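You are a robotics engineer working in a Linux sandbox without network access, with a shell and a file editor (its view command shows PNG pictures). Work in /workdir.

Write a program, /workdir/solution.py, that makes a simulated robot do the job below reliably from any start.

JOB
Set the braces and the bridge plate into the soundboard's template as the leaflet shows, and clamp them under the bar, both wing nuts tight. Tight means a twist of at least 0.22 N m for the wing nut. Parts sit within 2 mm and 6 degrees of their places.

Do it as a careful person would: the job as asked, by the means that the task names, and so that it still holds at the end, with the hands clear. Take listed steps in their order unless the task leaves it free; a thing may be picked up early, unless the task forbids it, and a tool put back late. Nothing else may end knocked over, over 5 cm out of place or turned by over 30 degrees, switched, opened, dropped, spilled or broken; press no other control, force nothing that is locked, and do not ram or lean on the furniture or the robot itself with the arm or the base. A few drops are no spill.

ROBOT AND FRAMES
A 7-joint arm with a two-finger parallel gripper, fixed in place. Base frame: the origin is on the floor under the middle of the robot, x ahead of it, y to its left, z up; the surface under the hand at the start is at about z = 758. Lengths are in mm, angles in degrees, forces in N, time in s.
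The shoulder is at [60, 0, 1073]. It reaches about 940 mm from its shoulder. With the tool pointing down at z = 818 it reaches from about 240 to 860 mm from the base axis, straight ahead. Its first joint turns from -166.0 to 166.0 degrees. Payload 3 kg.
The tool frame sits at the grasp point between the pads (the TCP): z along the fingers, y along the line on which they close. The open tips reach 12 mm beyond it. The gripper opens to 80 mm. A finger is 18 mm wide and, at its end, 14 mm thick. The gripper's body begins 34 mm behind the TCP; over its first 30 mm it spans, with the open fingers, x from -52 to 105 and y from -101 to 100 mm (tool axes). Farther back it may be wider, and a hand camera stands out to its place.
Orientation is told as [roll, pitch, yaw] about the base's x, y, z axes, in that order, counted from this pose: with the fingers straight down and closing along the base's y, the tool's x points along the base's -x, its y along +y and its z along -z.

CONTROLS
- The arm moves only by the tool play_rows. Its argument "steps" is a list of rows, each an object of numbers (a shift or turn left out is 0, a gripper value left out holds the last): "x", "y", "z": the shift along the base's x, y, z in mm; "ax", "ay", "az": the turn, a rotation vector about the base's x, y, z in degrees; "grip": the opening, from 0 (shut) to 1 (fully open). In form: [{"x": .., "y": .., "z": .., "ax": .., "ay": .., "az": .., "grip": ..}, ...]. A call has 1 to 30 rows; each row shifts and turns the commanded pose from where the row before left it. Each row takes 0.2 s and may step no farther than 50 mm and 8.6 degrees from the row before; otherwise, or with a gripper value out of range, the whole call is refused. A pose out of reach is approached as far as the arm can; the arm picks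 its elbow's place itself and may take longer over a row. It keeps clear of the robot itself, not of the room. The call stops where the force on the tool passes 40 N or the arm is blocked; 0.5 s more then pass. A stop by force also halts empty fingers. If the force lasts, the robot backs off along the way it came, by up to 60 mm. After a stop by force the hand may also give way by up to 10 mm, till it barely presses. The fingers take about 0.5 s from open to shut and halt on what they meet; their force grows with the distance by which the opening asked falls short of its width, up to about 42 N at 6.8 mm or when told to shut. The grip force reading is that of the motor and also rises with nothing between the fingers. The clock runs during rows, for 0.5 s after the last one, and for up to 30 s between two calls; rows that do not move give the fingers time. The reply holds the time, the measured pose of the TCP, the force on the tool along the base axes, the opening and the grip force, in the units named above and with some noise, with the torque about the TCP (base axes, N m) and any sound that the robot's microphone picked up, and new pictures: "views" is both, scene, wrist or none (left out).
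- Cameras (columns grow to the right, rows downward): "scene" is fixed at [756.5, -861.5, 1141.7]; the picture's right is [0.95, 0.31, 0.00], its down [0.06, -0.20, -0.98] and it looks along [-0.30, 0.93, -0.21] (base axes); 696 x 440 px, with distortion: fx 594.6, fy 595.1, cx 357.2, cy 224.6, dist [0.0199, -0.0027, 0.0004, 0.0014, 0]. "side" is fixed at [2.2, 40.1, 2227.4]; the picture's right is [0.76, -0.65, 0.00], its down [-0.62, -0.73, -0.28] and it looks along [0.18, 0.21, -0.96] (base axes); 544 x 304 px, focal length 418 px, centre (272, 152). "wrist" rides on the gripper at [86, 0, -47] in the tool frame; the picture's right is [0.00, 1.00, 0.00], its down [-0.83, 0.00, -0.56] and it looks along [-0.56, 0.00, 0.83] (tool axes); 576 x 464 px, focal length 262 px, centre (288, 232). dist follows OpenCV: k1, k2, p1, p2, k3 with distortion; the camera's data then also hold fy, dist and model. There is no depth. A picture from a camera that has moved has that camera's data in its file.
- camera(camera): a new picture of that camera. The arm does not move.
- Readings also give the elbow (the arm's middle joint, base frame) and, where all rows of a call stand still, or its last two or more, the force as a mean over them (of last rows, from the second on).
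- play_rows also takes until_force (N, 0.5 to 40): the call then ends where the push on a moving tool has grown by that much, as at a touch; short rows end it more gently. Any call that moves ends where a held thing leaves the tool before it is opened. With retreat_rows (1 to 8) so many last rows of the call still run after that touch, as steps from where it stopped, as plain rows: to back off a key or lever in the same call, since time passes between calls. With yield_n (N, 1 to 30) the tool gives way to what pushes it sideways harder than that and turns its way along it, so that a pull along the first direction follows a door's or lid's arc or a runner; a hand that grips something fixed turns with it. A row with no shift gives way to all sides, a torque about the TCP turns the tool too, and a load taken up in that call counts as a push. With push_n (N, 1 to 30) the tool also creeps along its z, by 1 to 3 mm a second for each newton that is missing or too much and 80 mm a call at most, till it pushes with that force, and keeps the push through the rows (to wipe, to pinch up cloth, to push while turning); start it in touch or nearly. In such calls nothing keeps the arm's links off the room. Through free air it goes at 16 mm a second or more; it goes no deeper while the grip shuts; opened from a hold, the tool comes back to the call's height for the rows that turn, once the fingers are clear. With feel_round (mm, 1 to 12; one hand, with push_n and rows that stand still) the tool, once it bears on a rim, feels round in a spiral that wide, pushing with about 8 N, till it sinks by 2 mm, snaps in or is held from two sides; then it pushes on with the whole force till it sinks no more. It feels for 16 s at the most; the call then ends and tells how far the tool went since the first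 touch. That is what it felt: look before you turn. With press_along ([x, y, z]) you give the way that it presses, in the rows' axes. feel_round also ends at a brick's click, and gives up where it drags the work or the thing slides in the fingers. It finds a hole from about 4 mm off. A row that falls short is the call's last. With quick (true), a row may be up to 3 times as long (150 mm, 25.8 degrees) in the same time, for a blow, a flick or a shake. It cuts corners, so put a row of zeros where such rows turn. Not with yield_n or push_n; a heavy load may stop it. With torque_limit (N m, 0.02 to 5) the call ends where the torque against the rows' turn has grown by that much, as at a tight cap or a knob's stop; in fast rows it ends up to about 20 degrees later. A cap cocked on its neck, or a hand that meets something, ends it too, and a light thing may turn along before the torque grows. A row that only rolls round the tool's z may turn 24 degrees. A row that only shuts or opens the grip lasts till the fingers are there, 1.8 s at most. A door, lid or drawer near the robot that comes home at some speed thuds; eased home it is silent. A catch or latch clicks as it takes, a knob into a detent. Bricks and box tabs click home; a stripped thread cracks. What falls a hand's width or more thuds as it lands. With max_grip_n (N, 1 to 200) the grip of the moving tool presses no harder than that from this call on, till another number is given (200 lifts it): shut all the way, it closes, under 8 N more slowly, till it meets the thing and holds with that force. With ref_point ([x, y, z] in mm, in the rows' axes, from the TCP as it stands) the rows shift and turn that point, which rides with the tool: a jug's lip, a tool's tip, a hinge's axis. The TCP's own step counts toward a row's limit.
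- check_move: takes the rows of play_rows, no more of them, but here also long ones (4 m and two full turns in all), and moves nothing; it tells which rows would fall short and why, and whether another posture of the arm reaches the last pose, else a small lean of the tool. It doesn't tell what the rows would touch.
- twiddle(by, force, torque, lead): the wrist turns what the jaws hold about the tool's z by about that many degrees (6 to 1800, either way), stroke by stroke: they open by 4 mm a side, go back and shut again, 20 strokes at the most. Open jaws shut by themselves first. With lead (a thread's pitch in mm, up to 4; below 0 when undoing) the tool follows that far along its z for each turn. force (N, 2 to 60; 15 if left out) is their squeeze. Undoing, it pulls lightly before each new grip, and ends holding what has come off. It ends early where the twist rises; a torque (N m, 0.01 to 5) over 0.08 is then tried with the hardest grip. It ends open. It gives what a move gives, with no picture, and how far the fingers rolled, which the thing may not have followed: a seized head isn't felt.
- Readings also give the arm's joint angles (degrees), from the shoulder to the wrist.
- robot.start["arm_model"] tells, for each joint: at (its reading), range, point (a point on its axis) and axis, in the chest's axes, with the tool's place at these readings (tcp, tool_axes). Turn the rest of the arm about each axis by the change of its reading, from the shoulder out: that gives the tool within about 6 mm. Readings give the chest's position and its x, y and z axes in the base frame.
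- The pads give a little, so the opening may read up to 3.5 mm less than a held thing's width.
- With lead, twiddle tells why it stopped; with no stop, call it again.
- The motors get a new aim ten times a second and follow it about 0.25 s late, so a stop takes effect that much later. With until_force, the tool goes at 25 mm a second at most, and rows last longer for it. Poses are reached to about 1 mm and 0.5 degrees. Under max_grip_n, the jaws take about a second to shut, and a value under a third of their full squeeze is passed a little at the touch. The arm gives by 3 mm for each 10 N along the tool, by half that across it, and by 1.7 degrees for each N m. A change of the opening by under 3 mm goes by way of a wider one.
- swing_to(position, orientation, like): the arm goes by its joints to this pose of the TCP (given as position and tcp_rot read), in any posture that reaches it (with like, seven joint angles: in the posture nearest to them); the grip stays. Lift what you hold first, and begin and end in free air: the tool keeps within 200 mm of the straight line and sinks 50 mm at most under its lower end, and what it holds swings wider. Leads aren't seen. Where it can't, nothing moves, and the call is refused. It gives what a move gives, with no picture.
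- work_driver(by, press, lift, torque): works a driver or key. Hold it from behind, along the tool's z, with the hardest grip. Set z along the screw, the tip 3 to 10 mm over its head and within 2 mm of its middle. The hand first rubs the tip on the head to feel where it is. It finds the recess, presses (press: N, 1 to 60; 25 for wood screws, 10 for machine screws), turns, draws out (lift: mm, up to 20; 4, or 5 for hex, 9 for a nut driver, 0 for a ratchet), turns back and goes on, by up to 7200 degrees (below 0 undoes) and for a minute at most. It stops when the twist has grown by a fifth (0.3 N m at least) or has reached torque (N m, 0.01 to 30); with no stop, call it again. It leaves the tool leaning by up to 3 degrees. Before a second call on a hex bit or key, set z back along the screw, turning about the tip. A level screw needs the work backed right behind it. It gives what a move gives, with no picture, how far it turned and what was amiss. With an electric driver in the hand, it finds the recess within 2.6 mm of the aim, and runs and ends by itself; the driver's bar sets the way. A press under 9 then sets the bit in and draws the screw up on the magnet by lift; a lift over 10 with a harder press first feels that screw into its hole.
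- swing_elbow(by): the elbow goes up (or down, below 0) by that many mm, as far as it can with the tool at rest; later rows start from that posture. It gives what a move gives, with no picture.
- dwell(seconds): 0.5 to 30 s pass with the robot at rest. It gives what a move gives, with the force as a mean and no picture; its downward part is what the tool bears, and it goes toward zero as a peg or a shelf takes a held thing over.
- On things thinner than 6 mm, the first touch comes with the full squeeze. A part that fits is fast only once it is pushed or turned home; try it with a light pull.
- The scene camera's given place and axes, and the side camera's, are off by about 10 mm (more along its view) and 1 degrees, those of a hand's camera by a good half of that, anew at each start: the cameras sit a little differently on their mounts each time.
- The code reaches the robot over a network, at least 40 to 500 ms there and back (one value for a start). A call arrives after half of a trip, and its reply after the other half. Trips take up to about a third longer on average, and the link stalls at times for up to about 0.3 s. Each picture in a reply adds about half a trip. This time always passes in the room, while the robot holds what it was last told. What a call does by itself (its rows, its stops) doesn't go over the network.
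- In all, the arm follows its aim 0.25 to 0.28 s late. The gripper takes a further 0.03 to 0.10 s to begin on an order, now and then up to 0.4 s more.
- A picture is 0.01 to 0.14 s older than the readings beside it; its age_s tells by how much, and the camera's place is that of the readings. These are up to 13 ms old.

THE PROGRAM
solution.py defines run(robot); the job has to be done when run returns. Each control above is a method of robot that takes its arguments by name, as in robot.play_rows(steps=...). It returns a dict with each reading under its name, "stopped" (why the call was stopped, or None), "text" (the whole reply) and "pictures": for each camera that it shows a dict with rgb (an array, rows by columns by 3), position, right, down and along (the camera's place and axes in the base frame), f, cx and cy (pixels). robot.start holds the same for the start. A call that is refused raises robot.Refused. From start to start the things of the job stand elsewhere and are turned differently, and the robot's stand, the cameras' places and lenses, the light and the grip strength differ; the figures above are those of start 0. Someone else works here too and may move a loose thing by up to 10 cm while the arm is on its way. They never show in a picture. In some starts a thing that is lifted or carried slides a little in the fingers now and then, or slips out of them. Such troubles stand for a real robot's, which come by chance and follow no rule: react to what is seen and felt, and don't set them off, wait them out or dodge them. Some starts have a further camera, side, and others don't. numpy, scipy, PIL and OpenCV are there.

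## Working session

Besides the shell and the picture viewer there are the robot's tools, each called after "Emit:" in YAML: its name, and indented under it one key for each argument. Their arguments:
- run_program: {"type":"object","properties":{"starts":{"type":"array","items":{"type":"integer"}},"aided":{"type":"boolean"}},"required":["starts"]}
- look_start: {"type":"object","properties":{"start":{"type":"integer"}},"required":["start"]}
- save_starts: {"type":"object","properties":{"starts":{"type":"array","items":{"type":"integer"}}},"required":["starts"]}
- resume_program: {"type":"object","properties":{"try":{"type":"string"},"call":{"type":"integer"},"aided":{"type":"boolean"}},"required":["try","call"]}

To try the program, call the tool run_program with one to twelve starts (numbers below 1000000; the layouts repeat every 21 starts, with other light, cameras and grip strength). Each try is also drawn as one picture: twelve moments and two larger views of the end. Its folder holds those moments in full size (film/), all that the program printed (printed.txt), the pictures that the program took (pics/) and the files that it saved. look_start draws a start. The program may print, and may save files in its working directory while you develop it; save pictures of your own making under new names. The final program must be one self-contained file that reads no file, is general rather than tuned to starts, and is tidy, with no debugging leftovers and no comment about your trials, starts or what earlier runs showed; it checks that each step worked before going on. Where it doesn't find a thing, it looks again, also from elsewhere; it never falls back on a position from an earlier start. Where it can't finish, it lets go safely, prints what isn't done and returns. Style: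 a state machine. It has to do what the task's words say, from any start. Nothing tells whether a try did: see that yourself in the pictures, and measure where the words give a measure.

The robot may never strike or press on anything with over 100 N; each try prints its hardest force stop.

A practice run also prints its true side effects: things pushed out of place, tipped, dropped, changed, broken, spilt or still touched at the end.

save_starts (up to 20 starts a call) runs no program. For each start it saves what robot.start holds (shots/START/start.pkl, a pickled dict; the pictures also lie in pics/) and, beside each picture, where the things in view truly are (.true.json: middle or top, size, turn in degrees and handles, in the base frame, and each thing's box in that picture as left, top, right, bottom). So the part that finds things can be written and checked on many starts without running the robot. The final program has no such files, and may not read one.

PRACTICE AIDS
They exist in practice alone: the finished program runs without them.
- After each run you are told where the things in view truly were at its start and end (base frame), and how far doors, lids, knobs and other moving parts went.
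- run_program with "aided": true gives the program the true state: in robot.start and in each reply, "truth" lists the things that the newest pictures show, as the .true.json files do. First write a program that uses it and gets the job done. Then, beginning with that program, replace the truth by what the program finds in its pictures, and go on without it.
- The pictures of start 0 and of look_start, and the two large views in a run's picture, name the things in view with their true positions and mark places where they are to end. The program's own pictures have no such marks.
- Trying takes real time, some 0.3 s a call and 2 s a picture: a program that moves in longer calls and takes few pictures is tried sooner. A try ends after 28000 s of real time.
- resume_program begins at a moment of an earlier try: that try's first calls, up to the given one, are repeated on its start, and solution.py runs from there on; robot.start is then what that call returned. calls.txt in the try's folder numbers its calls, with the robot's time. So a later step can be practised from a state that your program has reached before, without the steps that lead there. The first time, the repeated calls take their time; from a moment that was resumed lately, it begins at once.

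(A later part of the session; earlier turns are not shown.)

```bash
cd /workdir; cat dev/src/40_plan.py dev/src/50_arm.py
```

```text
# ---------------------------------------------------------------------------- planning

WORK_AREA = (620.0, 350.0)
CLUTTER_HEIGHT = 30.0
MAX_STRETCH = 708.0
MAX_WRIST_TURN = 140.0
RELEASE_SLACK = 2.5
BODY_POINTS = np.concatenate([
    lattice((-32, 32), (-101, 101), (-34, -34), 4), lattice((-52, 105), (-26, 26), (-34, -34), 4),
    lattice((-32, 32), (-101, 101), (-100, -50), 32), lattice((-52, 105), (-26, 26), (-90, -50), 26),
    *(at_height(circle(58, 12), z) for z in (-110, -180, -260))])


def finger_points(gap):
    """Points on the tips and the outer faces of the fingers."""
    points = []
    for z, inner, outer, half in FINGER_LEVELS[:3]:
        points.append(lattice((-half, half), (gap / 2 + inner, gap / 2 + outer), (z, z), 2.5))
    points.append(lattice((-10, 10), (gap / 2 + 2, gap / 2 + 22), (-16, -16), 4))
    points = np.concatenate(points)
    return np.r_[points, points * (1, -1, 1)]


def within_reach(tool, shoulder):
    return (stretch(tool, shoulder) < MAX_STRETCH and norm((tool[:3, 3] - shoulder)[:2]) > 230
            and abs(wrist_turn(tool, shoulder)) < MAX_WRIST_TURN)


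def strain(tool, shoulder):
    """A cost for poses near the limits of the arm."""
    return (max(stretch(tool, shoulder) - 660, 0) / 6 +
            max(abs(wrist_turn(tool, shoulder)) - 110, 0) / 10)


class Bench:
    """What is known to stand where."""

    def __init__(self, views):
        free = carve(views, 0)[0]
        wall, front = np.argmax(free.sum(0) > 60), np.argmax(free.sum(1) > 200)
        right, back = (WORK_AREA - MAP_ORIGIN).astype(int)
        leaflet = find_leaflet(free)
        self.surface = np.zeros(MAP_SHAPE, bool)
        self.surface[front + 3:, wall + 3:] = True
        stand = apply(leaflet, lattice((-212, 212), (0, 200), (0, 0), 500))
        self.surface &= ~footprint([FIXTURE[0].corners, stand], 2)
        self.region = self.surface.copy()
        self.region[back:] = self.region[:, right:] = False
        self.fixed = np.zeros(MAP_SHAPE, np.float32)
        self.fixed[:, :wall] = 2000
        for depth in range(0, 140, 3):
            step = apply(leaflet, lattice((-214, 214), (depth, 200), (0, 0), 500))
            self.fixed[footprint([step])] = (depth + 3) / LEAFLET_SLOPE
        for solid in (FIXTURE[0], TEMPLATE, *FIXTURE[1:]):
            self.fixed[footprint([solid.corners])] = solid.corners[:, 2].max()
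        self.loose, self.seated, self.rests = [], [], []
        self.clutter = np.zeros(MAP_SHAPE, bool)

    def update(self, views, wanted):
        """Replaces the loose things by those that the views show."""
        self.loose = find_things(views, wanted, self.region)
        for thing in self.loose:
            if thing.kind is PLATE and thing.pose[2, 3] > REST.height / 2:
                self.rests = [Thing(REST, raised(thing.pose, -REST.height))]
        known = footprint([c for thing in self.loose + self.rests for c in thing.corners], 9)
        self.clutter = grown(grown(carve(views, 3)[1] & self.surface & ~known, -2), 3)

    def room(self, without=None):
        heights = np.maximum(self.fixed, CLUTTER_HEIGHT * self.clutter.astype(np.float32))
        for thing in self.loose + self.seated + self.rests:
            for corners in thing.corners if thing is not without else ():
                cells = footprint([corners])
                heights[cells] = np.maximum(heights[cells], corners[:, 2].max())
        return Room(heights)


class Room:
    """A height map for keeping the hand clear."""

    def __init__(self, heights):
        self.heights, self.padded = heights, {}

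    def headroom(self, points, margin):
        """How high the lowest of some points is above what lies within a margin of it."""
        if margin not in self.padded:
            kernel = cv2.getStructuringElement(cv2.MORPH_ELLIPSE, (2 * margin + 1,) * 2)
            self.padded[margin] = cv2.dilate(self.heights, kernel)
        return np.min(points[:, 2] - sample(self.padded[margin], points[:, :2] - MAP_ORIGIN))

    def admits(self, tool, fingers, margin):
        return (self.headroom(apply(tool, fingers), margin) > 0.3 and
                self.headroom(apply(tool, BODY_POINTS), margin + 2) > 2)


def wrist_turn(tool, shoulder):
    """How far the wrist is turned from the middle of its range."""
    return wrap(heading_and_lean(tool)[0] - bearing(tool[:3, 3] - shoulder) - 45)


def stretch(tool, shoulder):
    """The least distance from the shoulder to the wrist at which the arm holds this pose."""
    offset = tool[:3, 3] - 207 * tool[:3, 2] - shoulder
    along = offset @ tool[:3, 2]
    return float(np.hypot(along, np.sqrt(max(offset @ offset - along ** 2, 0)) - 88))


def line(start, goal, pace=45.0):
    """A straight path with at most that many mm from pose to pose."""
    step = step_between(start, goal)
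    count = int(max(norm(step[:3]) / pace, norm(step[3:]) / 8)) + 1
    return [stepped(start, step * k / count) for k in range(1, count + 1)]


def arc(start, goal, shoulder, inward=0.0, pace=45.0):
    """A path that swings round the shoulder and keeps the wrist within its range."""
    def polar(tool):
        offset = tool[:3, 3] - shoulder
        return np.r_[norm(offset[:2]), bearing(offset), offset[2], wrist_turn(tool, shoulder),
                     heading_and_lean(tool)[1]]

    def cartesian(share):
        radius, azimuth, z, turn, *lean = first + share * change
        radius -= inward * np.sin(np.pi * share)
        place = shoulder + apply(pose(z=z, yaw=azimuth), (radius, 0, 0))
        return stepped(hand_pose(*place, azimuth + turn + 45), np.r_[0, 0, 0, lean])

    first, change = polar(start), polar(goal) - polar(start)
    change[1] = wrap(change[1])
    sweep = np.radians(change[1]) * max(first[0], first[0] + change[0])
    length = norm([abs(change[0]) + np.pi * inward, sweep, change[2]])
    turn = np.hypot(change[1] + change[3], norm(change[4:]))
    count = int(max(length, 6 * turn) / pace) + 1
    return [cartesian(k / count) for k in range(1, count + 1)]


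def plan_route(start, goal, room, shoulder, points):
    """The lowest clear way up, across and down for some points of the tool frame."""
    low, high = sorted((start[2, 3], goal[2, 3]))
    options = product((0, 12, 25, 40, 60, 90, 130, 180, 240), (0, 60, 130, 200))
    for lift, inward in sorted(options, key=lambda option: option[0] + option[1] / 2):
        ends = [raised(end, max(min(high, 80) + lift - end[2, 3], 0)) for end in (start, goal)]
        fine = arc(*ends, shoulder, inward, 12)
        margin = [min(10, 1 + min(k, len(fine) - 1 - k)) for k in range(len(fine))]
        if all(norm((tool[:3, 3] - shoulder)[:2]) > 220 and room.headroom(apply(tool, points), m) > 7
               for tool, m in zip(fine, margin)):
            return (line(start, ends[0]) + [ends[0]] + arc(*ends, shoulder, inward) + [ends[1]] +
                    line(ends[1], goal))
    raise Trouble('no clear way is found')


@dataclass
class Grasp:
    """The tool's pose in the part's frame, the opening to come with, and where the part goes."""
    hold: np.ndarray
    gap: float
    seat: np.ndarray
    cost: float


def holds(kind):
    """Ways to grip a part by its flanks, with their costs."""
    if kind is NUT:
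        offsets, tips = (0,), (2,)
    elif kind is PLATE:
        offsets, tips = (0, -8, 8), (1.5,)
    else:
        limit = 45 if kind is CLAMP else kind.length / 2 - 12
        offsets, tips = np.arange(-(limit // 5), limit // 5 + 1) * 5, (5, 10)
    for x, tip, heading, pitch in product(offsets, tips, (0, 180), (0, -8, 8, -16, 16, -24, 24, -32, 32)):
        slant = np.sin(np.radians(pitch))
        depth = min(kind.top(x - 5), kind.top(x + 5)) - tip - 0.5 * PAD_HALF_WIDTH * abs(slant)
        if depth < 2.8 or kind.mark and abs(x - NOTCH_X) < 12:
            continue
        toward_camera = kind.length / 2 + (x if heading == 0 else -x)
        unseen = kind is not CLAMP and toward_camera > 88
        cost = abs(x) * (0.3 if kind is CLAMP else 0.04) + abs(pitch) / 4 + max(8 - depth, 0) + 6 * unseen
        yield hand_pose(x, 0, tip + PAD_HALF_WIDTH * abs(slant), heading, pitch) @ pose(z=-TIP), cost


def plan_grasp(thing, seats, room, shoulder):
    """The best grasp that suits both where a part lies and one of its seats, or None."""
    kind, best = thing.kind, None
    margins = {5: 0, 3: 2, 2: 5, 1: 10}
    closed = finger_points(kind.width + 2 * RELEASE_SLACK)
    opened = {margin: finger_points(kind.width + 2 * margin + 2) for margin in margins}
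    for hold, cost in sorted(holds(kind), key=lambda pair: pair[1]):
        if best and cost >= best.cost:
            break
        tool = thing.pose @ hold
        if not within_reach(tool, shoulder):
            continue
        margin = next((m for m in margins if room.admits(tool, opened[m], m)), None)
        for seat in seats if margin else ():
            there = raised(seat @ hold, 2.5 if kind is PLATE else 0)
            spare = next((m for m in margins if room.admits(there, closed, m)), None)
            if spare and within_reach(there, shoulder):
                total = (cost + margins[margin] + margins[spare] +
                         strain(tool, shoulder) + strain(there, shoulder))
                if not best or total < best.cost:
                    best = Grasp(hold, kind.width + 2 * margin + 2, seat, total)
    return best


# ---------------------------------------------------------------------------- the arm

class Arm:
    """Moves the tool to poses in the board frame and takes pictures."""

    def __init__(self, robot):
        self.robot = robot
        self.reading = robot.start
        self.board, self.mount = np.eye(4), NOMINAL_MOUNT
        self.bias = np.zeros(6)
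        self.first_view = self.view_of(robot.start)
        self.aim = self.tool
        model = robot.start['arm_model']
        self.shoulder_in_base = np.add(robot.start['chest position'], model['point'][0])

    def read_pose(self):
        return hand_pose(*self.reading['position'], *self.reading['tcp_rot'][::-1])

    @property
    def tool(self):
        """The measured pose of the tool, in agreement with the camera's poses."""
        return inv(self.board) @ stepped(self.read_pose(), self.bias)

    @property
    def shoulder(self):
        return apply(inv(self.board), self.shoulder_in_base)

    @property
    def gap(self):
        return self.reading['finger_gap']

    @property
    def force(self):
        """The force on the tool in the board's axes."""
        return self.board[:3, :3].T @ self.reading.get('mean force', self.reading['contact_force'])

    def adopt(self, board, mount):
        self.aim = inv(board) @ self.board @ self.aim
        self.board, self.mount = board, mount

    def view_of(self, reply):
        view = View(reply['pictures']['wrist'], self.gap, self.board, self.mount)
        self.bias = step_between(self.read_pose(), view.tool_in_base)
        return view

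    def look(self):
        """Lets the arm come to rest and takes a picture."""
        self.play([self.aim], views='wrist')
        return self.view_of(self.reading)

    def rows(self, path, gaps=None):
        rows = []
        for i, (start, end) in enumerate(zip([self.aim, *path], path)):
            step = step_between(self.board @ start, self.board @ end)
            rows.append(dict(zip(('x', 'y', 'z', 'ax', 'ay', 'az'), map(float, step))))
            if gaps is not None and i < len(gaps) and gaps[i] is not None:
                rows[-1]['grip'] = float(np.clip(gaps[i] / FULL_GAP, 0, 1))
        return rows

    def play(self, path, gaps=None, **options):
        """Goes through poses, one in each row. Returns why it stopped early, or None."""
        rows = self.rows(path, gaps)
        for first in range(0, len(rows), 30):
            self.reading = self.robot.play_rows(steps=rows[first:first + 30], **options)
            if self.reading['stopped']:
                self.aim = self.tool
                return self.reading['stopped']
        self.aim = self.tool if 'push_n' in options else path[-1]
        return None

    def follow(self, path, gaps=None, **options):
        stopped = self.play(path, gaps, **options)
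        if stopped:
            raise Trouble(f'the arm was stopped ({stopped})')
```

```bash
cd /workdir; cat dev/tail_lib.py dev/tail_x1.py dev/tail_x3.py; cat dev/load.py dev/build.py dev/tile.py
```

```text
import pickle,time,os
np.set_printoptions(precision=2,suppress=True,linewidth=200)
WANT=[k for k,_ in SLOTS]+[CLAMP,NUT,NUT]
LOG=[]
def pull_in(tool, shoulder):
    while stretch(tool, shoulder) > 705:
        back = (shoulder - tool[:3, 3]) * [1, 1, 0]
        tool = pose(*back / norm(back) * 10) @ tool
    return tool
def setup(robot):
    arm=Arm(robot)
    board=spot_board(arm.first_view)
    az0=bearing(arm.tool[:3,3]-arm.shoulder)
    for d in (0,35,-35,70,-70):
        if board is not None: break
        p=arm.shoulder+apply(pose(yaw=az0+d),(420,0,0)); arm.follow(arc(arm.aim,hand_pose(*p,az0+d,10),arm.shoulder))
        board=spot_board(arm.look())
    arm.adopt(board,NOMINAL_MOUNT); views=[]
    for p in [(0,-40,250,90,15),(-30,-20,170,170,10),(40,0,140,90,28),(40,-70,130,90,-10),(100,-20,170,10,10)]:
        arm.follow(arc(arm.aim,pull_in(hand_pose(*p),arm.shoulder),arm.shoulder)); views.append(arm.look())
    arm.adopt(*calibrate(views,board))
    for p in [(250,-170,250,90,12),(460,-170,250,80,12),(450,60,250,70,12),(260,70,250,80,12),(-240,-150,250,90,12),(-400,-150,250,105,12),(-330,40,250,110,12)]:
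        arm.follow(arc(arm.aim,pull_in(hand_pose(*p),arm.shoulder),arm.shoulder)); views.append(arm.look())
    B=Bench(views); B.update(views,WANT)
    return arm,B
def solid_points(thing):
    k=thing.kind
    return apply(thing.pose,lattice((-k.length/2,k.length/2),(-k.width/2,k.width/2),(0,0),6))
def snap(arm,tag,**kw):
    v=arm.look(); LOG.append(dict(tag=tag,shot=arm.reading['pictures']['wrist'],gap=arm.gap,board=arm.board,mount=arm.mount,**kw)); pickle.dump(LOG,open('log.pkl','wb')); return v
def register(view,hidden):
    pts,normals,found,_=match_template(view,3)
    keep=~sample(view.silhouette(hidden,4),found)
    pts,normals,found=pts[keep],normals[keep],found[keep]
    f=lambda x:np.r_[np.sum((view.project(apply(pose(*x),pts))-found)*normals,1),0.3*x]
    r=least_squares(f,np.zeros(4),loss='cauchy',f_scale=0.4)
    return r.x,len(pts),np.median(np.abs(r.fun))
def settle(arm,goal,tol=0.25,tries=6):
    errs=[]
    for i in range(tries):
        e=step_between(arm.tool,goal); errs.append(round(float(norm(e[:2])),2))
        if norm(e[:2])<tol and abs(e[5])<0.12: break
        a=stepped(arm.aim,e); arm.follow([a,a])
    return errs,step_between(arm.tool,goal)

def short(st): return st and st.split(';')[0].replace('the force on the tool changed by as much as was asked','TOUCH')
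def pick(arm,B,kind,seats):
    c=[(plan_grasp(x,seats,B.room(x),arm.shoulder),x) for x in B.loose if x.kind is kind]
    g,x=min(c,key=lambda p:p[0].cost if p[0] else 1e9)
    print('==',kind.name,'hold x',g.hold[:3,3],'gap',g.gap,'t',arm.reading['clock'])
    pts=np.r_[finger_points(60),BODY_POINTS]
    arm.follow(plan_route(arm.aim,raised(x.pose@g.hold,50),B.room(),arm.shoulder,pts),[60])
    v=snap(arm,'hover',kind=kind.name,pose=x.pose)
    y,sup=fit(x,[v],(1,1,0,0,0,2),(5,3,1.5)); print(' close',step_between(x.pose,y.pose),round(sup,2))
    x.pose=y.pose; tool=x.pose@g.hold
    arm.follow(line(arm.aim,raised(tool,20))+[raised(tool,20)],[g.gap])
    st=arm.play(line(arm.aim,tool,6)+[tool],until_force=5)
    print(' down',short(st),step_between(tool,arm.tool))
    arm.follow([arm.aim],[0]); arm.follow([arm.aim])
    hold=inv(x.pose)@arm.tool; print(' grip',arm.gap,arm.reading['grip_force'],arm.force, 'hold err',step_between(g.hold,hold))
    hold=pose(hold[0,3]-g.hold[0,3],0,hold[2,3]-g.hold[2,3])@g.hold
    B.loose.remove(x)
    arm.follow(line(arm.aim,raised(arm.aim,30),15))
    v=snap(arm,'lifted',kind=kind.name,pose=arm.tool@inv(hold)); held=Thing(kind,v.tool@inv(hold))
    y,sup=fit(held,[v],(1.5,1.5,1,1,1,1),(5,3,1.5)); print(' lifted',step_between(np.eye(4),inv(held.pose)@y.pose),round(sup,2),arm.force,arm.reading['torque'])
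    pts=np.r_[finger_points(kind.width),BODY_POINTS,solid_points(Thing(kind,inv(hold)))]
    return g,hold,pts
import pickle,time,os
np.set_printoptions(precision=2,suppress=True,linewidth=200)
WANT=[k for k,_ in SLOTS]+[CLAMP,NUT,NUT]
LOG=[]
def pull_in(tool, shoulder):
    while stretch(tool, shoulder) > 705:
        back = (shoulder - tool[:3, 3]) * [1, 1, 0]
        tool = pose(*back / norm(back) * 10) @ tool
    return tool
def setup(robot):
    arm=Arm(robot)
    board=spot_board(arm.first_view)
    az0=bearing(arm.tool[:3,3]-arm.shoulder)
    for d in (0,35,-35,70,-70):
        if board is not None: break
        p=arm.shoulder+apply(pose(yaw=az0+d),(420,0,0)); arm.follow(arc(arm.aim,hand_pose(*p,az0+d,10),arm.shoulder))
        board=spot_board(arm.look())
    arm.adopt(board,NOMINAL_MOUNT); views=[]
    for p in [(0,-40,250,90,15),(-30,-20,170,170,10),(40,0,140,90,28),(40,-70,130,90,-10),(100,-20,170,10,10)]:
        arm.follow(arc(arm.aim,pull_in(hand_pose(*p),arm.shoulder),arm.shoulder)); views.append(arm.look())
    arm.adopt(*calibrate(views,board))
    for p in [(250,-170,250,90,12),(460,-170,250,80,12),(450,60,250,70,12),(260,70,250,80,12),(-240,-150,250,90,12),(-400,-150,250,105,12),(-330,40,250,110,12)]:
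        arm.follow(arc(arm.aim,pull_in(hand_pose(*p),arm.shoulder),arm.shoulder)); views.append(arm.look())
    B=Bench(views); B.update(views,WANT)
    return arm,B
def solid_points(thing):
    k=thing.kind
    return apply(thing.pose,lattice((-k.length/2,k.length/2),(-k.width/2,k.width/2),(0,0),6))
def snap(arm,tag,**kw):
    v=arm.look(); LOG.append(dict(tag=tag,shot=arm.reading['pictures']['wrist'],gap=arm.gap,board=arm.board,mount=arm.mount,**kw)); pickle.dump(LOG,open('log.pkl','wb')); return v
def register(view,hidden):
    pts,normals,found,_=match_template(view,3)
    keep=~sample(view.silhouette(hidden,4),found)
    pts,normals,found=pts[keep],normals[keep],found[keep]
    f=lambda x:np.r_[np.sum((view.project(apply(pose(*x),pts))-found)*normals,1),0.3*x]
    r=least_squares(f,np.zeros(4),loss='cauchy',f_scale=0.4)
    return r.x,len(pts),np.median(np.abs(r.fun))
def settle(arm,goal,tol=0.25,tries=6):
    errs=[]
    for i in range(tries):
        e=step_between(arm.tool,goal); errs.append(round(float(norm(e[:2])),2))
        if norm(e[:2])<tol and abs(e[5])<0.12: break
        a=stepped(arm.aim,e); arm.follow([a,a])
    return errs,step_between(arm.tool,goal)
def run(robot):
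    arm,B=setup(robot)
    for kind,seat in SLOTS:
        seats=[seat] if kind.mark or kind is PLATE else [seat@pose(yaw=a) for a in (0,180)]
        c=[(plan_grasp(x,seats,B.room(x),arm.shoulder),x) for x in B.loose if x.kind is kind]
        g,x=min(c,key=lambda p:p[0].cost if p[0] else 1e9)
        if g is None: print('no grasp',kind.name); continue
        print('==',kind.name,'hold x',g.hold[:3,3],'gap',g.gap,'t',arm.reading['clock'])
        pts=np.r_[finger_points(60),BODY_POINTS]
        hover=raised(x.pose@g.hold,50)
        arm.follow(plan_route(arm.aim,hover,B.room(),arm.shoulder,pts),[60])
        v=snap(arm,'hover',kind=kind.name,pose=x.pose)
        y,sup=fit(x,[v],ON_FLAT,(6,3,1.5)); print(' close',step_between(x.pose,y.pose),round(sup,2))
        if sup<0.3: print('lost'); continue
        x.pose=y.pose; tool=x.pose@g.hold
        arm.follow(line(arm.aim,raised(tool,20))+[raised(tool,20)],[g.gap])
        print(' settle',*settle(arm,raised(tool,20),0.6,2))
        off=step_between(raised(tool,20),arm.aim); 
        st=arm.play(line(arm.aim,stepped(tool,off),6)+[stepped(tool,off)],until_force=5)
        print(' down',st,step_between(tool,arm.tool))
        arm.follow([arm.aim],[0]); arm.follow([arm.aim])
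        hold=inv(x.pose)@arm.tool; print(' grip',arm.gap,arm.reading['grip_force'],arm.force, 'hold err',step_between(g.hold,hold))
        # self-centring
        hd,lean=heading_and_lean(g.hold); hold=pose(hold[0,3]-g.hold[0,3],0,hold[2,3]-g.hold[2,3])@g.hold
        B.loose.remove(x)
        arm.follow(line(arm.aim,raised(arm.aim,30),15))
        v=snap(arm,'lifted',kind=kind.name,pose=arm.tool@inv(hold)); held=Thing(kind,v.tool@inv(hold))
        y,sup=fit(held,[v],(1.5,1.5,1,1,1,1),(5,3,1.5)); print(' lifted',step_between(np.eye(4),inv(held.pose)@y.pose),round(sup,2))
        pts=np.r_[finger_points(kind.width),BODY_POINTS,solid_points(Thing(kind,inv(hold)))]
        above=22 if kind is BLUE else 8
        hover=raised(g.seat@hold,above)
        arm.follow(plan_route(arm.aim,hover,B.room(),arm.shoulder,pts))
        v=snap(arm,'over',kind=kind.name,pose=arm.tool@inv(hold)); held=Thing(kind,v.tool@inv(hold))
        y,sup=fit(held,[v],(1.5,1.5,1,1,1,1),(5,3,1.5)); print(' over  ',step_between(np.eye(4),inv(held.pose)@y.pose),round(sup,2),'gap',arm.gap)
        reg=register(v,[c for t in B.seated+[held] for c in t.corners]); print(' register',*reg)
        hold=inv(y.pose)@v.tool
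        goal=pose(*reg[0])@g.seat@hold
        print(' settle',*settle(arm,raised(goal,above-2.5)))
        for i in range(3):
            z=arm.tool[2,3]-goal[2,3]
            tgt=raised(arm.aim,-z+(2.2 if kind is PLATE else -3))
            st=arm.play(line(arm.aim,tgt,1.5),until_force=3)
            print(' lower',st,step_between(goal,arm.tool),arm.force)
            if arm.tool[2,3]-goal[2,3]<1.2 or (kind is PLATE and not st): break
            arm.play([arm.aim]*2,push_n=8,feel_round=3); print(' feel',arm.reading['stopped'],step_between(goal,arm.tool),arm.force,[l for l in arm.reading['text'].split('\n') if 'fel' in l or 'feel' in l])
            if arm.tool[2,3]-goal[2,3]<1.2: break
        v=snap(arm,'down',kind=kind.name,pose=g.seat); held=Thing(kind,v.tool@inv(hold))
        y,sup=fit(held,[v],(1.5,1.5,1,1,1,1),(5,3,1.5)); print(' down fit',step_between(np.eye(4),inv(g.seat)@y.pose),round(sup,2))
        arm.follow([arm.aim]*2,[kind.width+2*RELEASE_SLACK])
        arm.follow(line(arm.aim,raised(arm.aim,45),15))
        v=snap(arm,'after',kind=kind.name,pose=g.seat)
        y,sup=fit(Thing(kind,g.seat),[v],(1.5,1.5,2,2,2,1),(5,3,1.5)); print(' after',step_between(np.eye(4),inv(g.seat)@y.pose),round(sup,2))
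        B.seated.append(Thing(kind,g.seat))
    arm.follow(plan_route(arm.aim,hand_pose(0,-20,200,90,20),B.room(),arm.shoulder,np.r_[finger_points(80),BODY_POINTS]),[80]); snap(arm,'end')
    print('\n'*40)

def run(robot):
    arm,B=setup(robot)
    g,hold,pts=pick(arm,B,CLAMP,[CLAMP_SEAT,CLAMP_SEAT@pose(yaw=180)])
    goal=g.seat@hold
    arm.follow(plan_route(arm.aim,raised(goal,42),B.room(),arm.shoulder,pts))
    v=snap(arm,'over',kind=CLAMP.name,pose=arm.tool@inv(hold)); held=Thing(CLAMP,v.tool@inv(hold))
    y,sup=fit(held,[v],(0.1,1.5,1,1,1,1),(5,3,1.5)); print(' over  ',step_between(np.eye(4),inv(held.pose)@y.pose),round(sup,2),'gap',arm.gap)
    hold=inv(y.pose)@v.tool; goal=g.seat@hold
    print(' settle',*settle(arm,raised(goal,35),0.4,2))
    for i in range(3):
        st=arm.play(line(arm.aim,raised(arm.aim,goal[2,3]-arm.tool[2,3]-3),3),until_force=4)
        print(' lower',short(st),step_between(goal,arm.tool),arm.force,arm.reading['torque'])
        if arm.tool[2,3]-goal[2,3]<2: break
        arm.play([arm.aim]*2,push_n=8,feel_round=4); print(' feel',short(arm.reading['stopped']),step_between(goal,arm.tool),arm.force)
    arm.follow([arm.aim]*2,[36]); arm.follow(line(arm.aim,raised(arm.aim,45),15)); B.seated.append(Thing(CLAMP,g.seat))
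    stud=pose(202,0,STUD_TOP)
    az=bearing(stud[:3,3]-arm.shoulder)
    g,hold,pts=pick(arm,B,NUT,[stud@pose(yaw=az+135+a) for a in (0,180)])
    goal=hand_pose(202,0,STUD_TOP+hold[2,3],az+135)@pose(hold[0,3]*(1 if -hold[0,0]>0 else -1)*-1,0,0)
    arm.follow(plan_route(arm.aim,raised(goal,12),B.room(),arm.shoulder,pts))
    v=snap(arm,'over',kind=NUT.name,pose=arm.tool@inv(hold)); held=Thing(NUT,v.tool@inv(hold))
    y,sup=fit(held,[v],(1,1,1,1,1,1),(5,3,1.5)); print(' over  ',step_between(np.eye(4),inv(held.pose)@y.pose),round(sup,2),'gap',arm.gap)
    print(' settle',*settle(arm,raised(goal,4),0.4,2))
    st=arm.play(line(arm.aim,raised(arm.aim,-10),1),until_force=3)
    print(' lower',short(st),step_between(goal,arm.tool),arm.force,arm.reading['torque'])
    snap(arm,'on')
    for i in range(4):
        st=arm.play([stepped(arm.aim,np.r_[0,0,0,0,0,-15*k]) for k in (1,2,3)],push_n=4); print(' turn',short(st),step_between(goal,arm.tool),arm.force,arm.reading['torque'],arm.gap)
    print(arm.reading['text'])
    snap(arm,'turned')
    print('\n'*40)
import sys,glob,pickle,json,numpy as np,cv2
sys.path.insert(0,'/workdir/dev')
from tile import tile
import sol
from sol import *
def load(s):
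    d=pickle.load(open(glob.glob(f'/workdir/runs/00[89]_start{s}/survey.pkl')[0],'rb'))
    views=[View(sh,g,d['board'],d['mount']) for sh,g,j in d['shots']]
    return d,views
def truth(s,board):
    out={}
    for f in glob.glob(f'/workdir/shots/{s}/pics/*.true.json'):
        for t in json.load(open(f))['things']:
            out[(t['name'],tuple(t['centre']))]=t
    res=[]
    for t in out.values():
        p=inv(board)@pose(*t['centre'],t['yaw'])
        res.append((t['name'],p[:3,3],bearing(p[:3,0]),t['size']))
    return res
def bgr(v): return v.rgb[...,::-1].copy()
KN={k.name:k for k in (RED,BLUE,SHOULDER,LONG_BAR,SHORT_BAR,GRAFT,FINGER,PLATE,CLAMP,NUT)}
def crop(v,thing,Z=5,reach=1.5,area=None,size=500,extra=()):
    px=v.project(np.concatenate(thing.corners)); c=(px.min(0)+px.max(0))/2
    Z=min(Z,size/(np.ptp(px,axis=0).max()+16))
    M=np.array([[Z,0,size/2-Z*c[0]],[0,Z,size/2-Z*c[1]]])
    im=cv2.warpAffine(bgr(v),M,(size,size),flags=cv2.INTER_CUBIC)
    pts,n,f,st,_=match_outline(thing,v,reach,v.open_area if area is None else area)
    P=lambda p:tuple(np.round((M@[*p,1])*16).astype(int).tolist())
    for p,q,s_,nn in zip(v.project(apply(thing.pose,pts)),f,st,n):
        ok=s_>4 and abs((p-q)@nn)<0.9
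        cv2.circle(im,P(p),24,(255,255,0) if ok else (255,0,255),-1,cv2.LINE_AA,4)
        if s_>4: cv2.line(im,P(p),P(q),(0,0,255),1,cv2.LINE_AA,4)
    return im
def tthing(s,d,name,i=0):
    n,p,y,size=[t for t in truth(s,d['board']) if t[0]==name][i]
    k=KN[n]; return Thing(k,pose(*p[:2],14 if k is PLATE else 0,y+(90 if k is PLATE else 0)))
def bench(s):
    B=Bench.__new__(Bench); B.fixed,B.clutter,B.surface,B.region,th,sh=pickle.load(open(f'/tmp/bench{s}.pkl','rb'))
    B.loose=[Thing(KN[n],p) for n,p in th]; B.seated=[]; B.rests=[Thing(REST,raised(x.pose,-14)) for x in B.loose if x.kind is PLATE]; B.clutter&=~footprint([c for t in B.rests for c in t.corners],16)
    return B,sh
import glob,sys
src=''.join(open(f).read() for f in sorted(glob.glob('/workdir/dev/src/*.py')))
open('/workdir/dev/sol.py','w').write(src)
for t in sys.argv[1:]: src+='\n'+open(f'/workdir/dev/tail_{t}.py').read()
open('/workdir/solution.py','w').write(src)
import cv2,glob,numpy as np,sys
def tile(ims,cols,path='/workdir/dev/t.png'):
    ims=list(ims)
    h=max(i.shape[0] for i in ims); w=max(i.shape[1] for i in ims)
    ims=[cv2.copyMakeBorder(i if i.ndim==3 else cv2.cvtColor(i,cv2.COLOR_GRAY2BGR),0,h-i.shape[0],0,w-i.shape[1],0) for i in ims]
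    while len(ims)%cols: ims.append(np.zeros_like(ims[0]))
    cv2.imwrite(path,np.vstack([np.hstack(ims[i:i+cols]) for i in range(0,len(ims),cols)]))
if __name__=='__main__':
    run=sys.argv[1]; idx=eval(sys.argv[2]); cols=int(sys.argv[3]) if len(sys.argv)>3 else 3
    f=sorted(glob.glob(glob.glob(f'/workdir/runs/{run}*')[0]+'/pics/*wrist.png'))
    print(len(f))
    ims=[]
    for i in idx:
        im=cv2.imread(f[i]); cv2.putText(im,str(i),(5,25),0,0.8,(0,255,255),2); ims.append(im)
    tile(ims,cols)
```

View /workdir/start0/pics/000_scene.png

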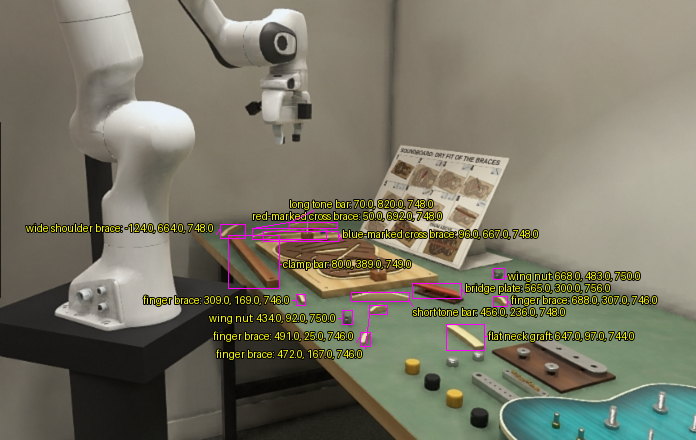

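```bash
cd /workdir; ls runs; tail -5 runs/012_start12/calls.txt | cut -c1-250; grep -v '^$' runs/012_start12/printed.txt | tail -32 | cut -c1-300
```

```text
003_start1
004_start8
005_start8
006_start8
007_start8
008_start0
008_start1
008_start10
008_start2
008_start3
008_start4
008_start5
008_start6
008_start7
008_start8
008_start9
009_start11
009_start12
009_start13
009_start14
009_start15
009_start16
009_start17
009_start18
009_start19
009_start20
010_start4
011_start4
012_start12
56 112.2 s play_rows
57 113.5 s play_rows
58 114.7 s play_rows
59 116.0 s play_rows
60 116.8 s play_rows
 down None [-1.05 -0.15 -1.97 -0.15 -0.08 -0.01]
 grip 27.6 39.9 [-0.2  -0.08 -0.03] hold err [-1.05 -0.18 -1.87 -0.14 -0.09 -0.01]
 lifted [ 0.  0.  0.  0.  0. -0.] 0.0 [ 0.05  0.12 -1.65] [0.0, -0.01, -0.01]
 over   [0. 0. 0. 0. 0. 0.] 0.0 gap 27.6
 settle [1.13, 0.67] [ 0.14  0.65 -0.06 -0.07 -0.09 -0.06]
 lower stopped in row 4: TOUCH [ 0.14 -0.09 30.66 -0.03 -0.01 -0.04] [-0.57 -0.57 -1.1 ] [-0.05, -0.04, -0.03]
 feel stopped in row 2: it sank and bears again, or is held from two sides [ 3.25  0.2  -0.34 -0.23  3.69  0.07] [ 0.83 -0.28  2.98]
 lower stopped in row 1: TOUCH [ 3.25  0.2  -0.34 -0.23  3.59 -0.03] [ 0.28  0.14 -0.2 ] [-0.15, -0.13, -0.03]
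== wing nut hold x [ 0.   0.  14.2] gap 28 t 87.0
 close [ 0.07 -0.29  0.    0.    0.    0.31] 0.44
 down None [-0.05  0.6  -0.47 -0.12 -0.37  0.19]
 grip 14.9 39.9 [-0.27  0.04 -0.15] hold err [ 0.53  0.12 -0.57 -0.37  0.12  0.19]
 lifted [ 1.16 -0.1  -0.81 -0.8   0.67  1.31] 0.52 [ 0.12 -0.3  -0.38] [-0.03, -0.03, 0.01]
 over   [ 1.12 -0.5  -0.73 -0.39  0.48 -0.15] 0.63 gap 14.9
 settle [0.78, 0.81] [-0.08  0.35 -0.29  0.43  0.13 -0.29]
 lower stopped in row 9: TOUCH [-0.77  0.35 -1.71 -0.43 -0.13  0.29] [ 1.48  0.5  -0.3 ] [0.02, -0.04, -0.04]
 turn None [ -0.22   0.1   -1.89  -0.12   0.3  -45.11] [0.78 3.04 2.5 ] [0.0, -0.07, 0.04] 14.9
 turn None [  0.21   0.52  -3.89  -0.11   0.55 -90.21] [4.45 4.17 1.2 ] [0.03, -0.12, -0.01] 14.9
 turn None [   0.77    0.67   -5.79    0.22    0.51 -135.41] [3.39 4.95 2.1 ] [-0.02, -0.07, -0.02] 14.9
 turn None [  0.77   0.67  -5.89  -0.81  -0.74 179.69] [2.97 4.81 2.8 ] [-0.1, -0.01, -0.07] 14.9
clock: 116.0
position: [535.3, 277.8, 816.7]
tcp_rot: [0.2, -0.6, -14.9]
contact_force: [5.5, 1.3, 2.8]
torque: [-0.1, -0.01, -0.07]
finger_gap: 14.9
grip_force: 39.9
joint angles: [48.2, 26.3, -16.6, 126.8, 15.0, 28.1, 34.9]
elbow: [220.9, 142.1, 1321.2]
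joints allow a turn about the tool's z of: [110.0, -290.0]
chest position: [0.0, -0.1, 1072.9]
chest axes: [[1.0, 0.0, -0.0001], [0.0, 1.0, 0.0], [0.0001, 0.0, 1.0]]
```

```bash
cd /workdir; cat > solution.py <<'EOF'
import numpy as np
def sh(tag,r):
    print(tag,r['clock'],r['position'],r['tcp_rot'],r['contact_force'],r['torque'],r['finger_gap'],(r['stopped'] or '')[:150],r.get('sound',''))
def run(robot):
    for i in range(16):
        r=robot.play_rows(steps=[{'grip':50/80}])
        r=robot.play_rows(steps=[{'az':22.5}]*8)
        r=robot.play_rows(steps=[{'grip':0}])
        r=robot.play_rows(steps=[{'az':-22.5,'z':-0.625/8}]*8,torque_limit=0.15); sh('turn%d'%i,r)
        if r['stopped']: break
    print(r['text'])
    r=robot.play_rows(steps=[{}]*3,views='wrist'); sh('still',r)
    for i in range(4):
        r=robot.play_rows(steps=[{'az':-2}]*3+[{}]*2); sh('more',r)
    print(r['text']); print(r.keys())
EOF
```

```text
(no output)
```

Emit:
resume_program:
  try: "012_start12"
  call: 60

```text
start 12: the program ran to its end; ended at 211 s after 53 calls; force stops 1, the hardest at 40 N; side effects: sb nut is still touched; picture: runs/013_start12/film.png
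truly, at the start (base frame, mm): red-marked cross brace middle [132.0, 551.0, 748.0], turned 41.0 degrees; blue-marked cross brace middle [177.0, 662.0, 748.0], turned 45.0 degrees; wide shoulder brace middle [10.0, 609.0, 748.0], turned -94.0 degrees; long tone bar middle [127.0, 777.0, 748.0], turned 101.0 degrees; short tone bar middle [529.0, 153.0, 748.0], turned 42.0 degrees; finger brace middle [454.0, 82.0, 746.0], turned 52.0 degrees; finger brace middle [735.0, 225.0, 746.0], turned 94.0 degrees; finger brace middle [538.0, 20.0, 746.0], turned -157.0 degrees; finger brace middle [781.0, 114.0, 746.0], turned 130.0 degrees; flat neck graft middle [545.0, 106.0, 744.0], turned 28.0 degrees; bridge plate middle [639.0, 214.0, 756.0], turned 50.0 degrees; clamp bar middle [279.0, 263.0, 749.0], turned -46.0 degrees; wing nut middle [575.0, -24.0, 750.0], turned -93.0 degrees; wing nut middle [696.0, 305.0, 750.0], turned 45.0 degrees; bridge plate rest middle [639.0, 214.0, 747.0], turned -40.0 degrees
truly, at the end (base frame, mm): red-marked cross brace middle [132.0, 551.0, 748.0], turned 41.0 degrees; blue-marked cross brace middle [177.0, 662.0, 748.0], turned 45.0 degrees; wide shoulder brace middle [10.0, 609.0, 748.0], turned -94.0 degrees; long tone bar middle [127.0, 777.0, 748.0], turned 101.0 degrees; short tone bar middle [529.0, 153.0, 748.0], turned 42.0 degrees; finger brace middle [454.0, 82.0, 746.0], turned 52.0 degrees; finger brace middle [735.0, 225.0, 746.0], turned 94.0 degrees; finger brace middle [538.0, 20.0, 746.0], turned -157.0 degrees; finger brace middle [781.0, 114.0, 746.0], turned 130.0 degrees; flat neck graft middle [545.0, 106.0, 744.0], turned 28.0 degrees; bridge plate middle [639.0, 214.0, 756.0], turned 50.0 degrees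; clamp bar middle [392.0, 420.0, 785.0], turned -45.0 degrees; wing nut middle [575.0, -24.0, 750.0], turned -93.0 degrees; wing nut middle [535.0, 278.0, 804.0], turned 17.0 degrees; bridge plate rest middle [639.0, 214.0, 747.0], turned -40.0 degrees; leaflet middle [657.0, 570.0, 873.0], turned -44.0 degrees
 1.1] [-0.02, -0.06, -0.03] 15.1  
turn6 166.2 [534.3, 278.0, 809.2] [0.6, 9.4, -14.7] [3.2, 6.2, 0.4] [-0.05, 0.08, 0.03] 14.4  
turn7 173.4 [536.3, 277.6, 808.2] [0.7, 9.2, -14.7] [7.4, 4.0, 0.4] [-0.01, -0.11, -0.02] 14.1  
turn8 180.6 [536.0, 277.6, 808.3] [0.6, 9.0, -15.0] [8.5, 3.2, 0.0] [-0.06, -0.1, 0.08] 13.9  
turn9 188.7 [536.1, 277.6, 808.2] [0.6, 8.8, -14.9] [7.0, 3.8, 1.9] [-0.03, -0.11, 0.02] 14.1  
turn10 195.8 [535.5, 277.8, 808.4] [0.0, 9.6, -15.2] [-0.3, -0.2, 1.3] [-0.04, 0.0, 0.06] 15.2  
turn11 203.2 [534.7, 277.8, 808.4] [0.1, 9.8, 8.0] [-1.2, 0.0, 1.7] [-0.15, 0.02, -0.11] 14.6 stopped in row 8: the torque grew by the amount asked; the commanded pose is now the measured one 
clock: 203.2
position: [534.7, 277.8, 808.4]
tcp_rot: [0.1, 9.8, 8.0]
contact_force: [-1.2, 0.0, 1.7]
torque: [-0.15, 0.02, -0.11]
finger_gap: 14.6
grip_force: 39.5
joint angles: [34.6, 28.9, -4.9, 119.5, 9.3, 41.1, 14.6]
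elbow: [247.0, 122.5, 1309.5]
joints allow a turn about the tool's z of: [130.0, -260.0]
chest position: [-0.2, -0.2, 1072.9]
chest axes: [[1.0, -0.0001, 0.0001], [0.0001, 1.0, 0.0001], [-0.0001, -0.0001, 1.0]]
stops so far: 1, the hardest at 40 N
stopped in row 8: the torque grew by the amount asked; the commanded pose is now the measured one
still 204.5 [534.7, 277.8, 808.4] [0.2, 9.7, 8.2] [-2.4, -1.3, 0.5] [-0.23, -0.02, -0.17] 14.8  
more 206.2 [535.1, 277.9, 808.4] [0.2, 9.7, 2.5] [-0.3, 0.7, -0.7] [-0.12, -0.01, -0.11] 14.4  
more 207.8 [534.9, 277.9, 808.4] [0.1, 9.6, -3.2] [-0.5, 0.6, 0.9] [-0.02, -0.02, 0.16] 14.2  
more 209.5 [535.1, 277.9, 808.4] [0.1, 9.6, -8.9] [-0.1, 0.0, 0.1] [0.08, -0.09, 0.23] 14.0  
more 211.2 [535.4, 278.0, 808.4] [0.0, 9.5, -14.4] [1.8, -0.2, 1.2] [-0.03, -0.23, 0.48] 14.7  
clock: 211.2
position: [535.4, 278.0, 808.4]
tcp_rot: [0.0, 9.5, -14.4]
contact_force: [1.8, -0.2, 1.2]
mean force: [0.54, -0.31, 0.52]
torque: [-0.03, -0.23, 0.48]
finger_gap: 14.7
grip_force: 40.3
joint angles: [36.0, 28.4, -6.7, 120.9, 15.7, 38.7, 31.4]
elbow: [245.4, 124.7, 1308.2]
joints allow a turn about the tool's z of: [110.0, -290.0]
chest position: [-0.1, -0.1, 1072.9]
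chest axes: [[1.0, 0.0, 0.0], [0.0, 1.0, 0.0], [0.0, 0.0, 1.0]]
stops so far: 1, the hardest at 40 N
dict_keys(['stopped', 'text', 'clock', 'position', 'tcp_rot', 'contact_force', 'mean force', 'torque', 'finger_gap', 'grip_force', 'joint angles', 'elbow', "joints allow a turn about the tool's z of", 'chest position', 'chest axes', 'stops so far', 'pictures'])
```

```bash
cd /workdir; head -9 runs/013_start12/printed.txt | cut -c1-330; ls runs/013_start12 runs/013_start12/pics | tail -12
```

```text
turn0 123.3 [536.0, 277.4, 814.4] [0.7, 9.3, -14.8] [4.7, 4.7, -0.3] [-0.03, -0.03, -0.04] 15.3  
turn1 130.3 [536.4, 277.5, 813.5] [0.6, 8.9, -15.1] [7.1, 5.6, 0.1] [-0.07, -0.09, -0.05] 14.9  
turn2 137.6 [536.5, 277.6, 812.5] [0.5, 9.2, -14.9] [7.6, 3.0, -1.0] [-0.02, -0.1, 0.03] 15.2  
turn3 144.8 [536.3, 277.5, 811.8] [0.6, 9.0, -14.9] [8.0, 5.1, -0.7] [-0.07, -0.12, -0.02] 14.9  
turn4 151.8 [536.1, 277.7, 810.7] [0.7, 9.2, -14.7] [9.1, 5.4, -0.4] [-0.03, -0.07, 0.0] 15.0  
turn5 158.9 [536.1, 277.6, 810.2] [0.5, 9.1, -15.0] [3.3, 3.5, 1.1] [-0.02, -0.06, -0.03] 15.1  
turn6 166.2 [534.3, 278.0, 809.2] [0.6, 9.4, -14.7] [3.2, 6.2, 0.4] [-0.05, 0.08, 0.03] 14.4  
turn7 173.4 [536.3, 277.6, 808.2] [0.7, 9.2, -14.7] [7.4, 4.0, 0.4] [-0.01, -0.11, -0.02] 14.1  
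turn8 180.6 [536.0, 277.6, 808.3] [0.6, 9.0, -15.0] [8.5, 3.2, 0.0] [-0.06, -0.1, 0.08] 13.9  
calls.txt
film
film.png
pics
printed.txt
solution.py

runs/013_start12/pics:
076_wrist.json
076_wrist.png
135_wrist.json
135_wrist.png
```

View /workdir/runs/013_start12/film.png

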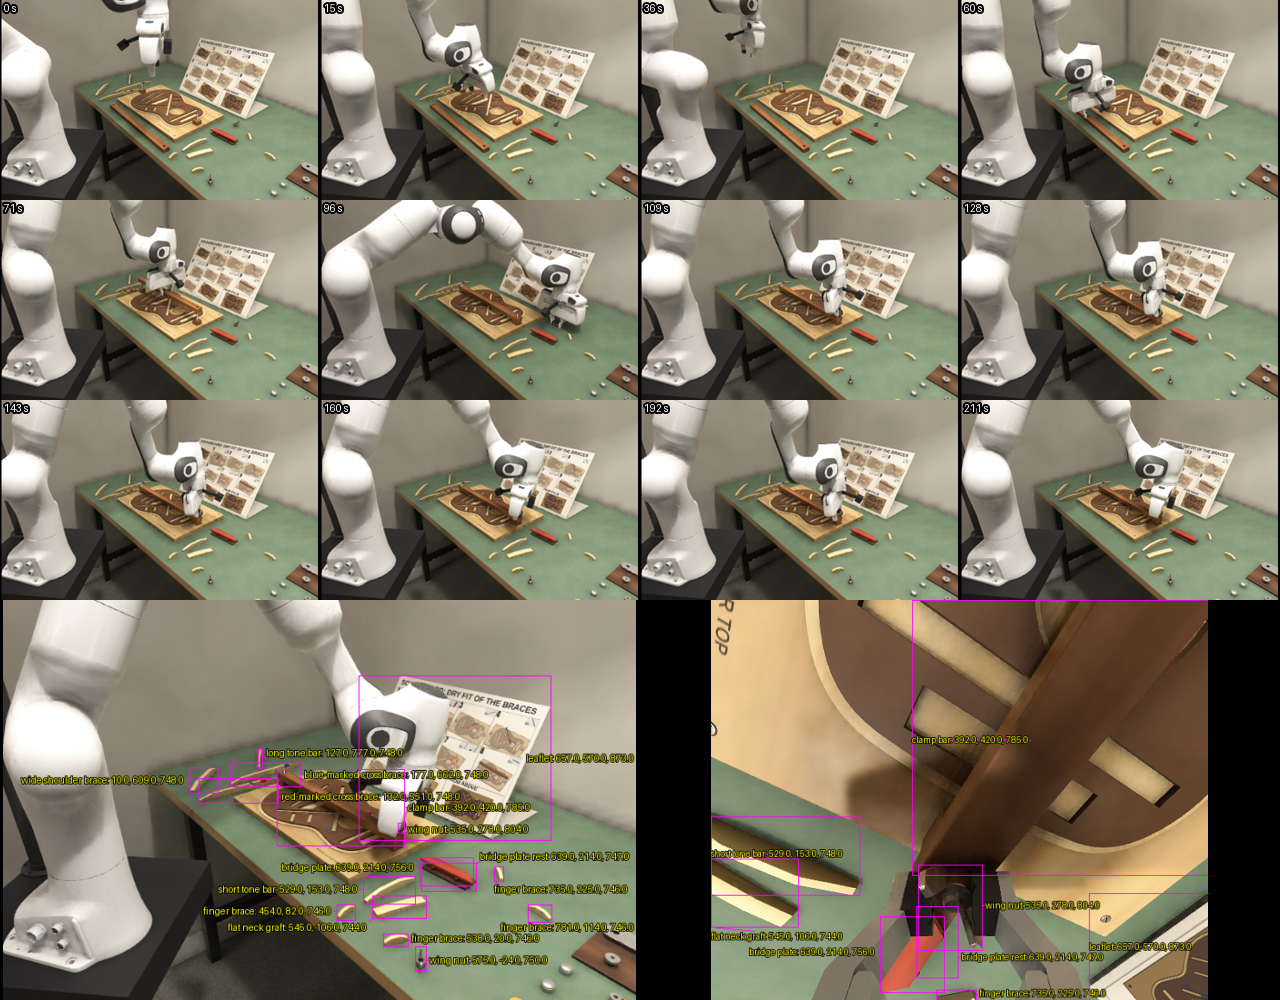

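```bash
cd /workdir; cat runs/013_start12/pics/076_wrist.json | head -c 700; echo; ls runs/012_start12/pics | tail -2;  cat runs/012_start12/pics/076_wrist.json | head -c 700; echo; paste <(cut -c1-60 runs/012_start12/calls.txt) <(cut -c1-100 runs/013_start12/calls.txt) | sed -n '1,2p;24,68p'
```

```text
{"position": [460.6, 298.1, 876.2], "right": [0.2631, 0.9647, 0.0094], "down": [0.8748, -0.2427, 0.4192], "along": [0.4066, -0.1021, -0.9078], "f": 261.7, "cx": 288.0, "cy": 232.0, "age_s": 0.048}
075_wrist.json
075_wrist.png

1 3.2 s play_rows	1 3.2 s play_rows
2 4.8 s play_rows	2 4.8 s play_rows
24 43.3 s play_rows	24 41.5 s play_rows
25 61.9 s play_rows	25 60.1 s play_rows
26 62.8 s play_rows	26 60.9 s play_rows
27 64.0 s play_rows	27 62.1 s play_rows
28 65.6 s play_rows	28 63.7 s play_rows
29 66.7 s play_rows	29 64.8 s play_rows
30 67.5 s play_rows	30 65.6 s play_rows
31 68.8 s play_rows	31 66.8 s play_rows
32 69.6 s play_rows	32 67.7 s play_rows
33 72.4 s play_rows	33 70.4 s play_rows
34 73.2 s play_rows	34 71.3 s play_rows
35 74.4 s play_rows	35 72.3 s play_rows
36 75.5 s play_rows	36 73.4 s play_rows
37 76.9 s play_rows	37 74.8 s play_rows
38 83.2 s play_rows	38 82.0 s play_rows
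39 84.3 s play_rows	39 83.0 s play_rows
40 85.6 s play_rows	40 84.3 s play_rows
41 87.0 s play_rows	41 85.7 s play_rows
42 91.5 s play_rows	42 90.2 s play_rows
43 92.3 s play_rows	43 91.0 s play_rows
44 93.5 s play_rows	44 92.2 s play_rows
45 95.2 s play_rows	45 93.8 s play_rows
46 96.2 s play_rows	46 94.8 s play_rows
47 97.1 s play_rows	47 95.7 s play_rows
48 98.3 s play_rows	48 96.9 s play_rows
49 99.2 s play_rows	49 97.7 s play_rows
50 104.4 s play_rows	50 103.0 s play_rows
51 105.3 s play_rows	51 103.8 s play_rows
52 106.5 s play_rows	52 105.0 s play_rows
53 107.6 s play_rows	53 106.1 s play_rows
54 110.0 s play_rows	54 108.7 s play_rows
55 110.9 s play_rows	55 109.5 s play_rows
56 112.2 s play_rows	56 110.8 s play_rows
57 113.5 s play_rows	57 112.2 s play_rows
58 114.7 s play_rows	58 113.6 s play_rows
59 116.0 s play_rows	59 114.9 s play_rows
60 116.8 s play_rows	60 115.7 s play_rows
	61 117.7 s play_rows
	62 120.0 s play_rows
	63 121.1 s play_rows
	64 123.3 s play_rows
	65 124.8 s play_rows
	66 127.0 s play_rows
	67 128.1 s play_rows
	68 130.3 s play_rowscat: runs/012_start12/pics/076_wrist.json: No such file or directory
```

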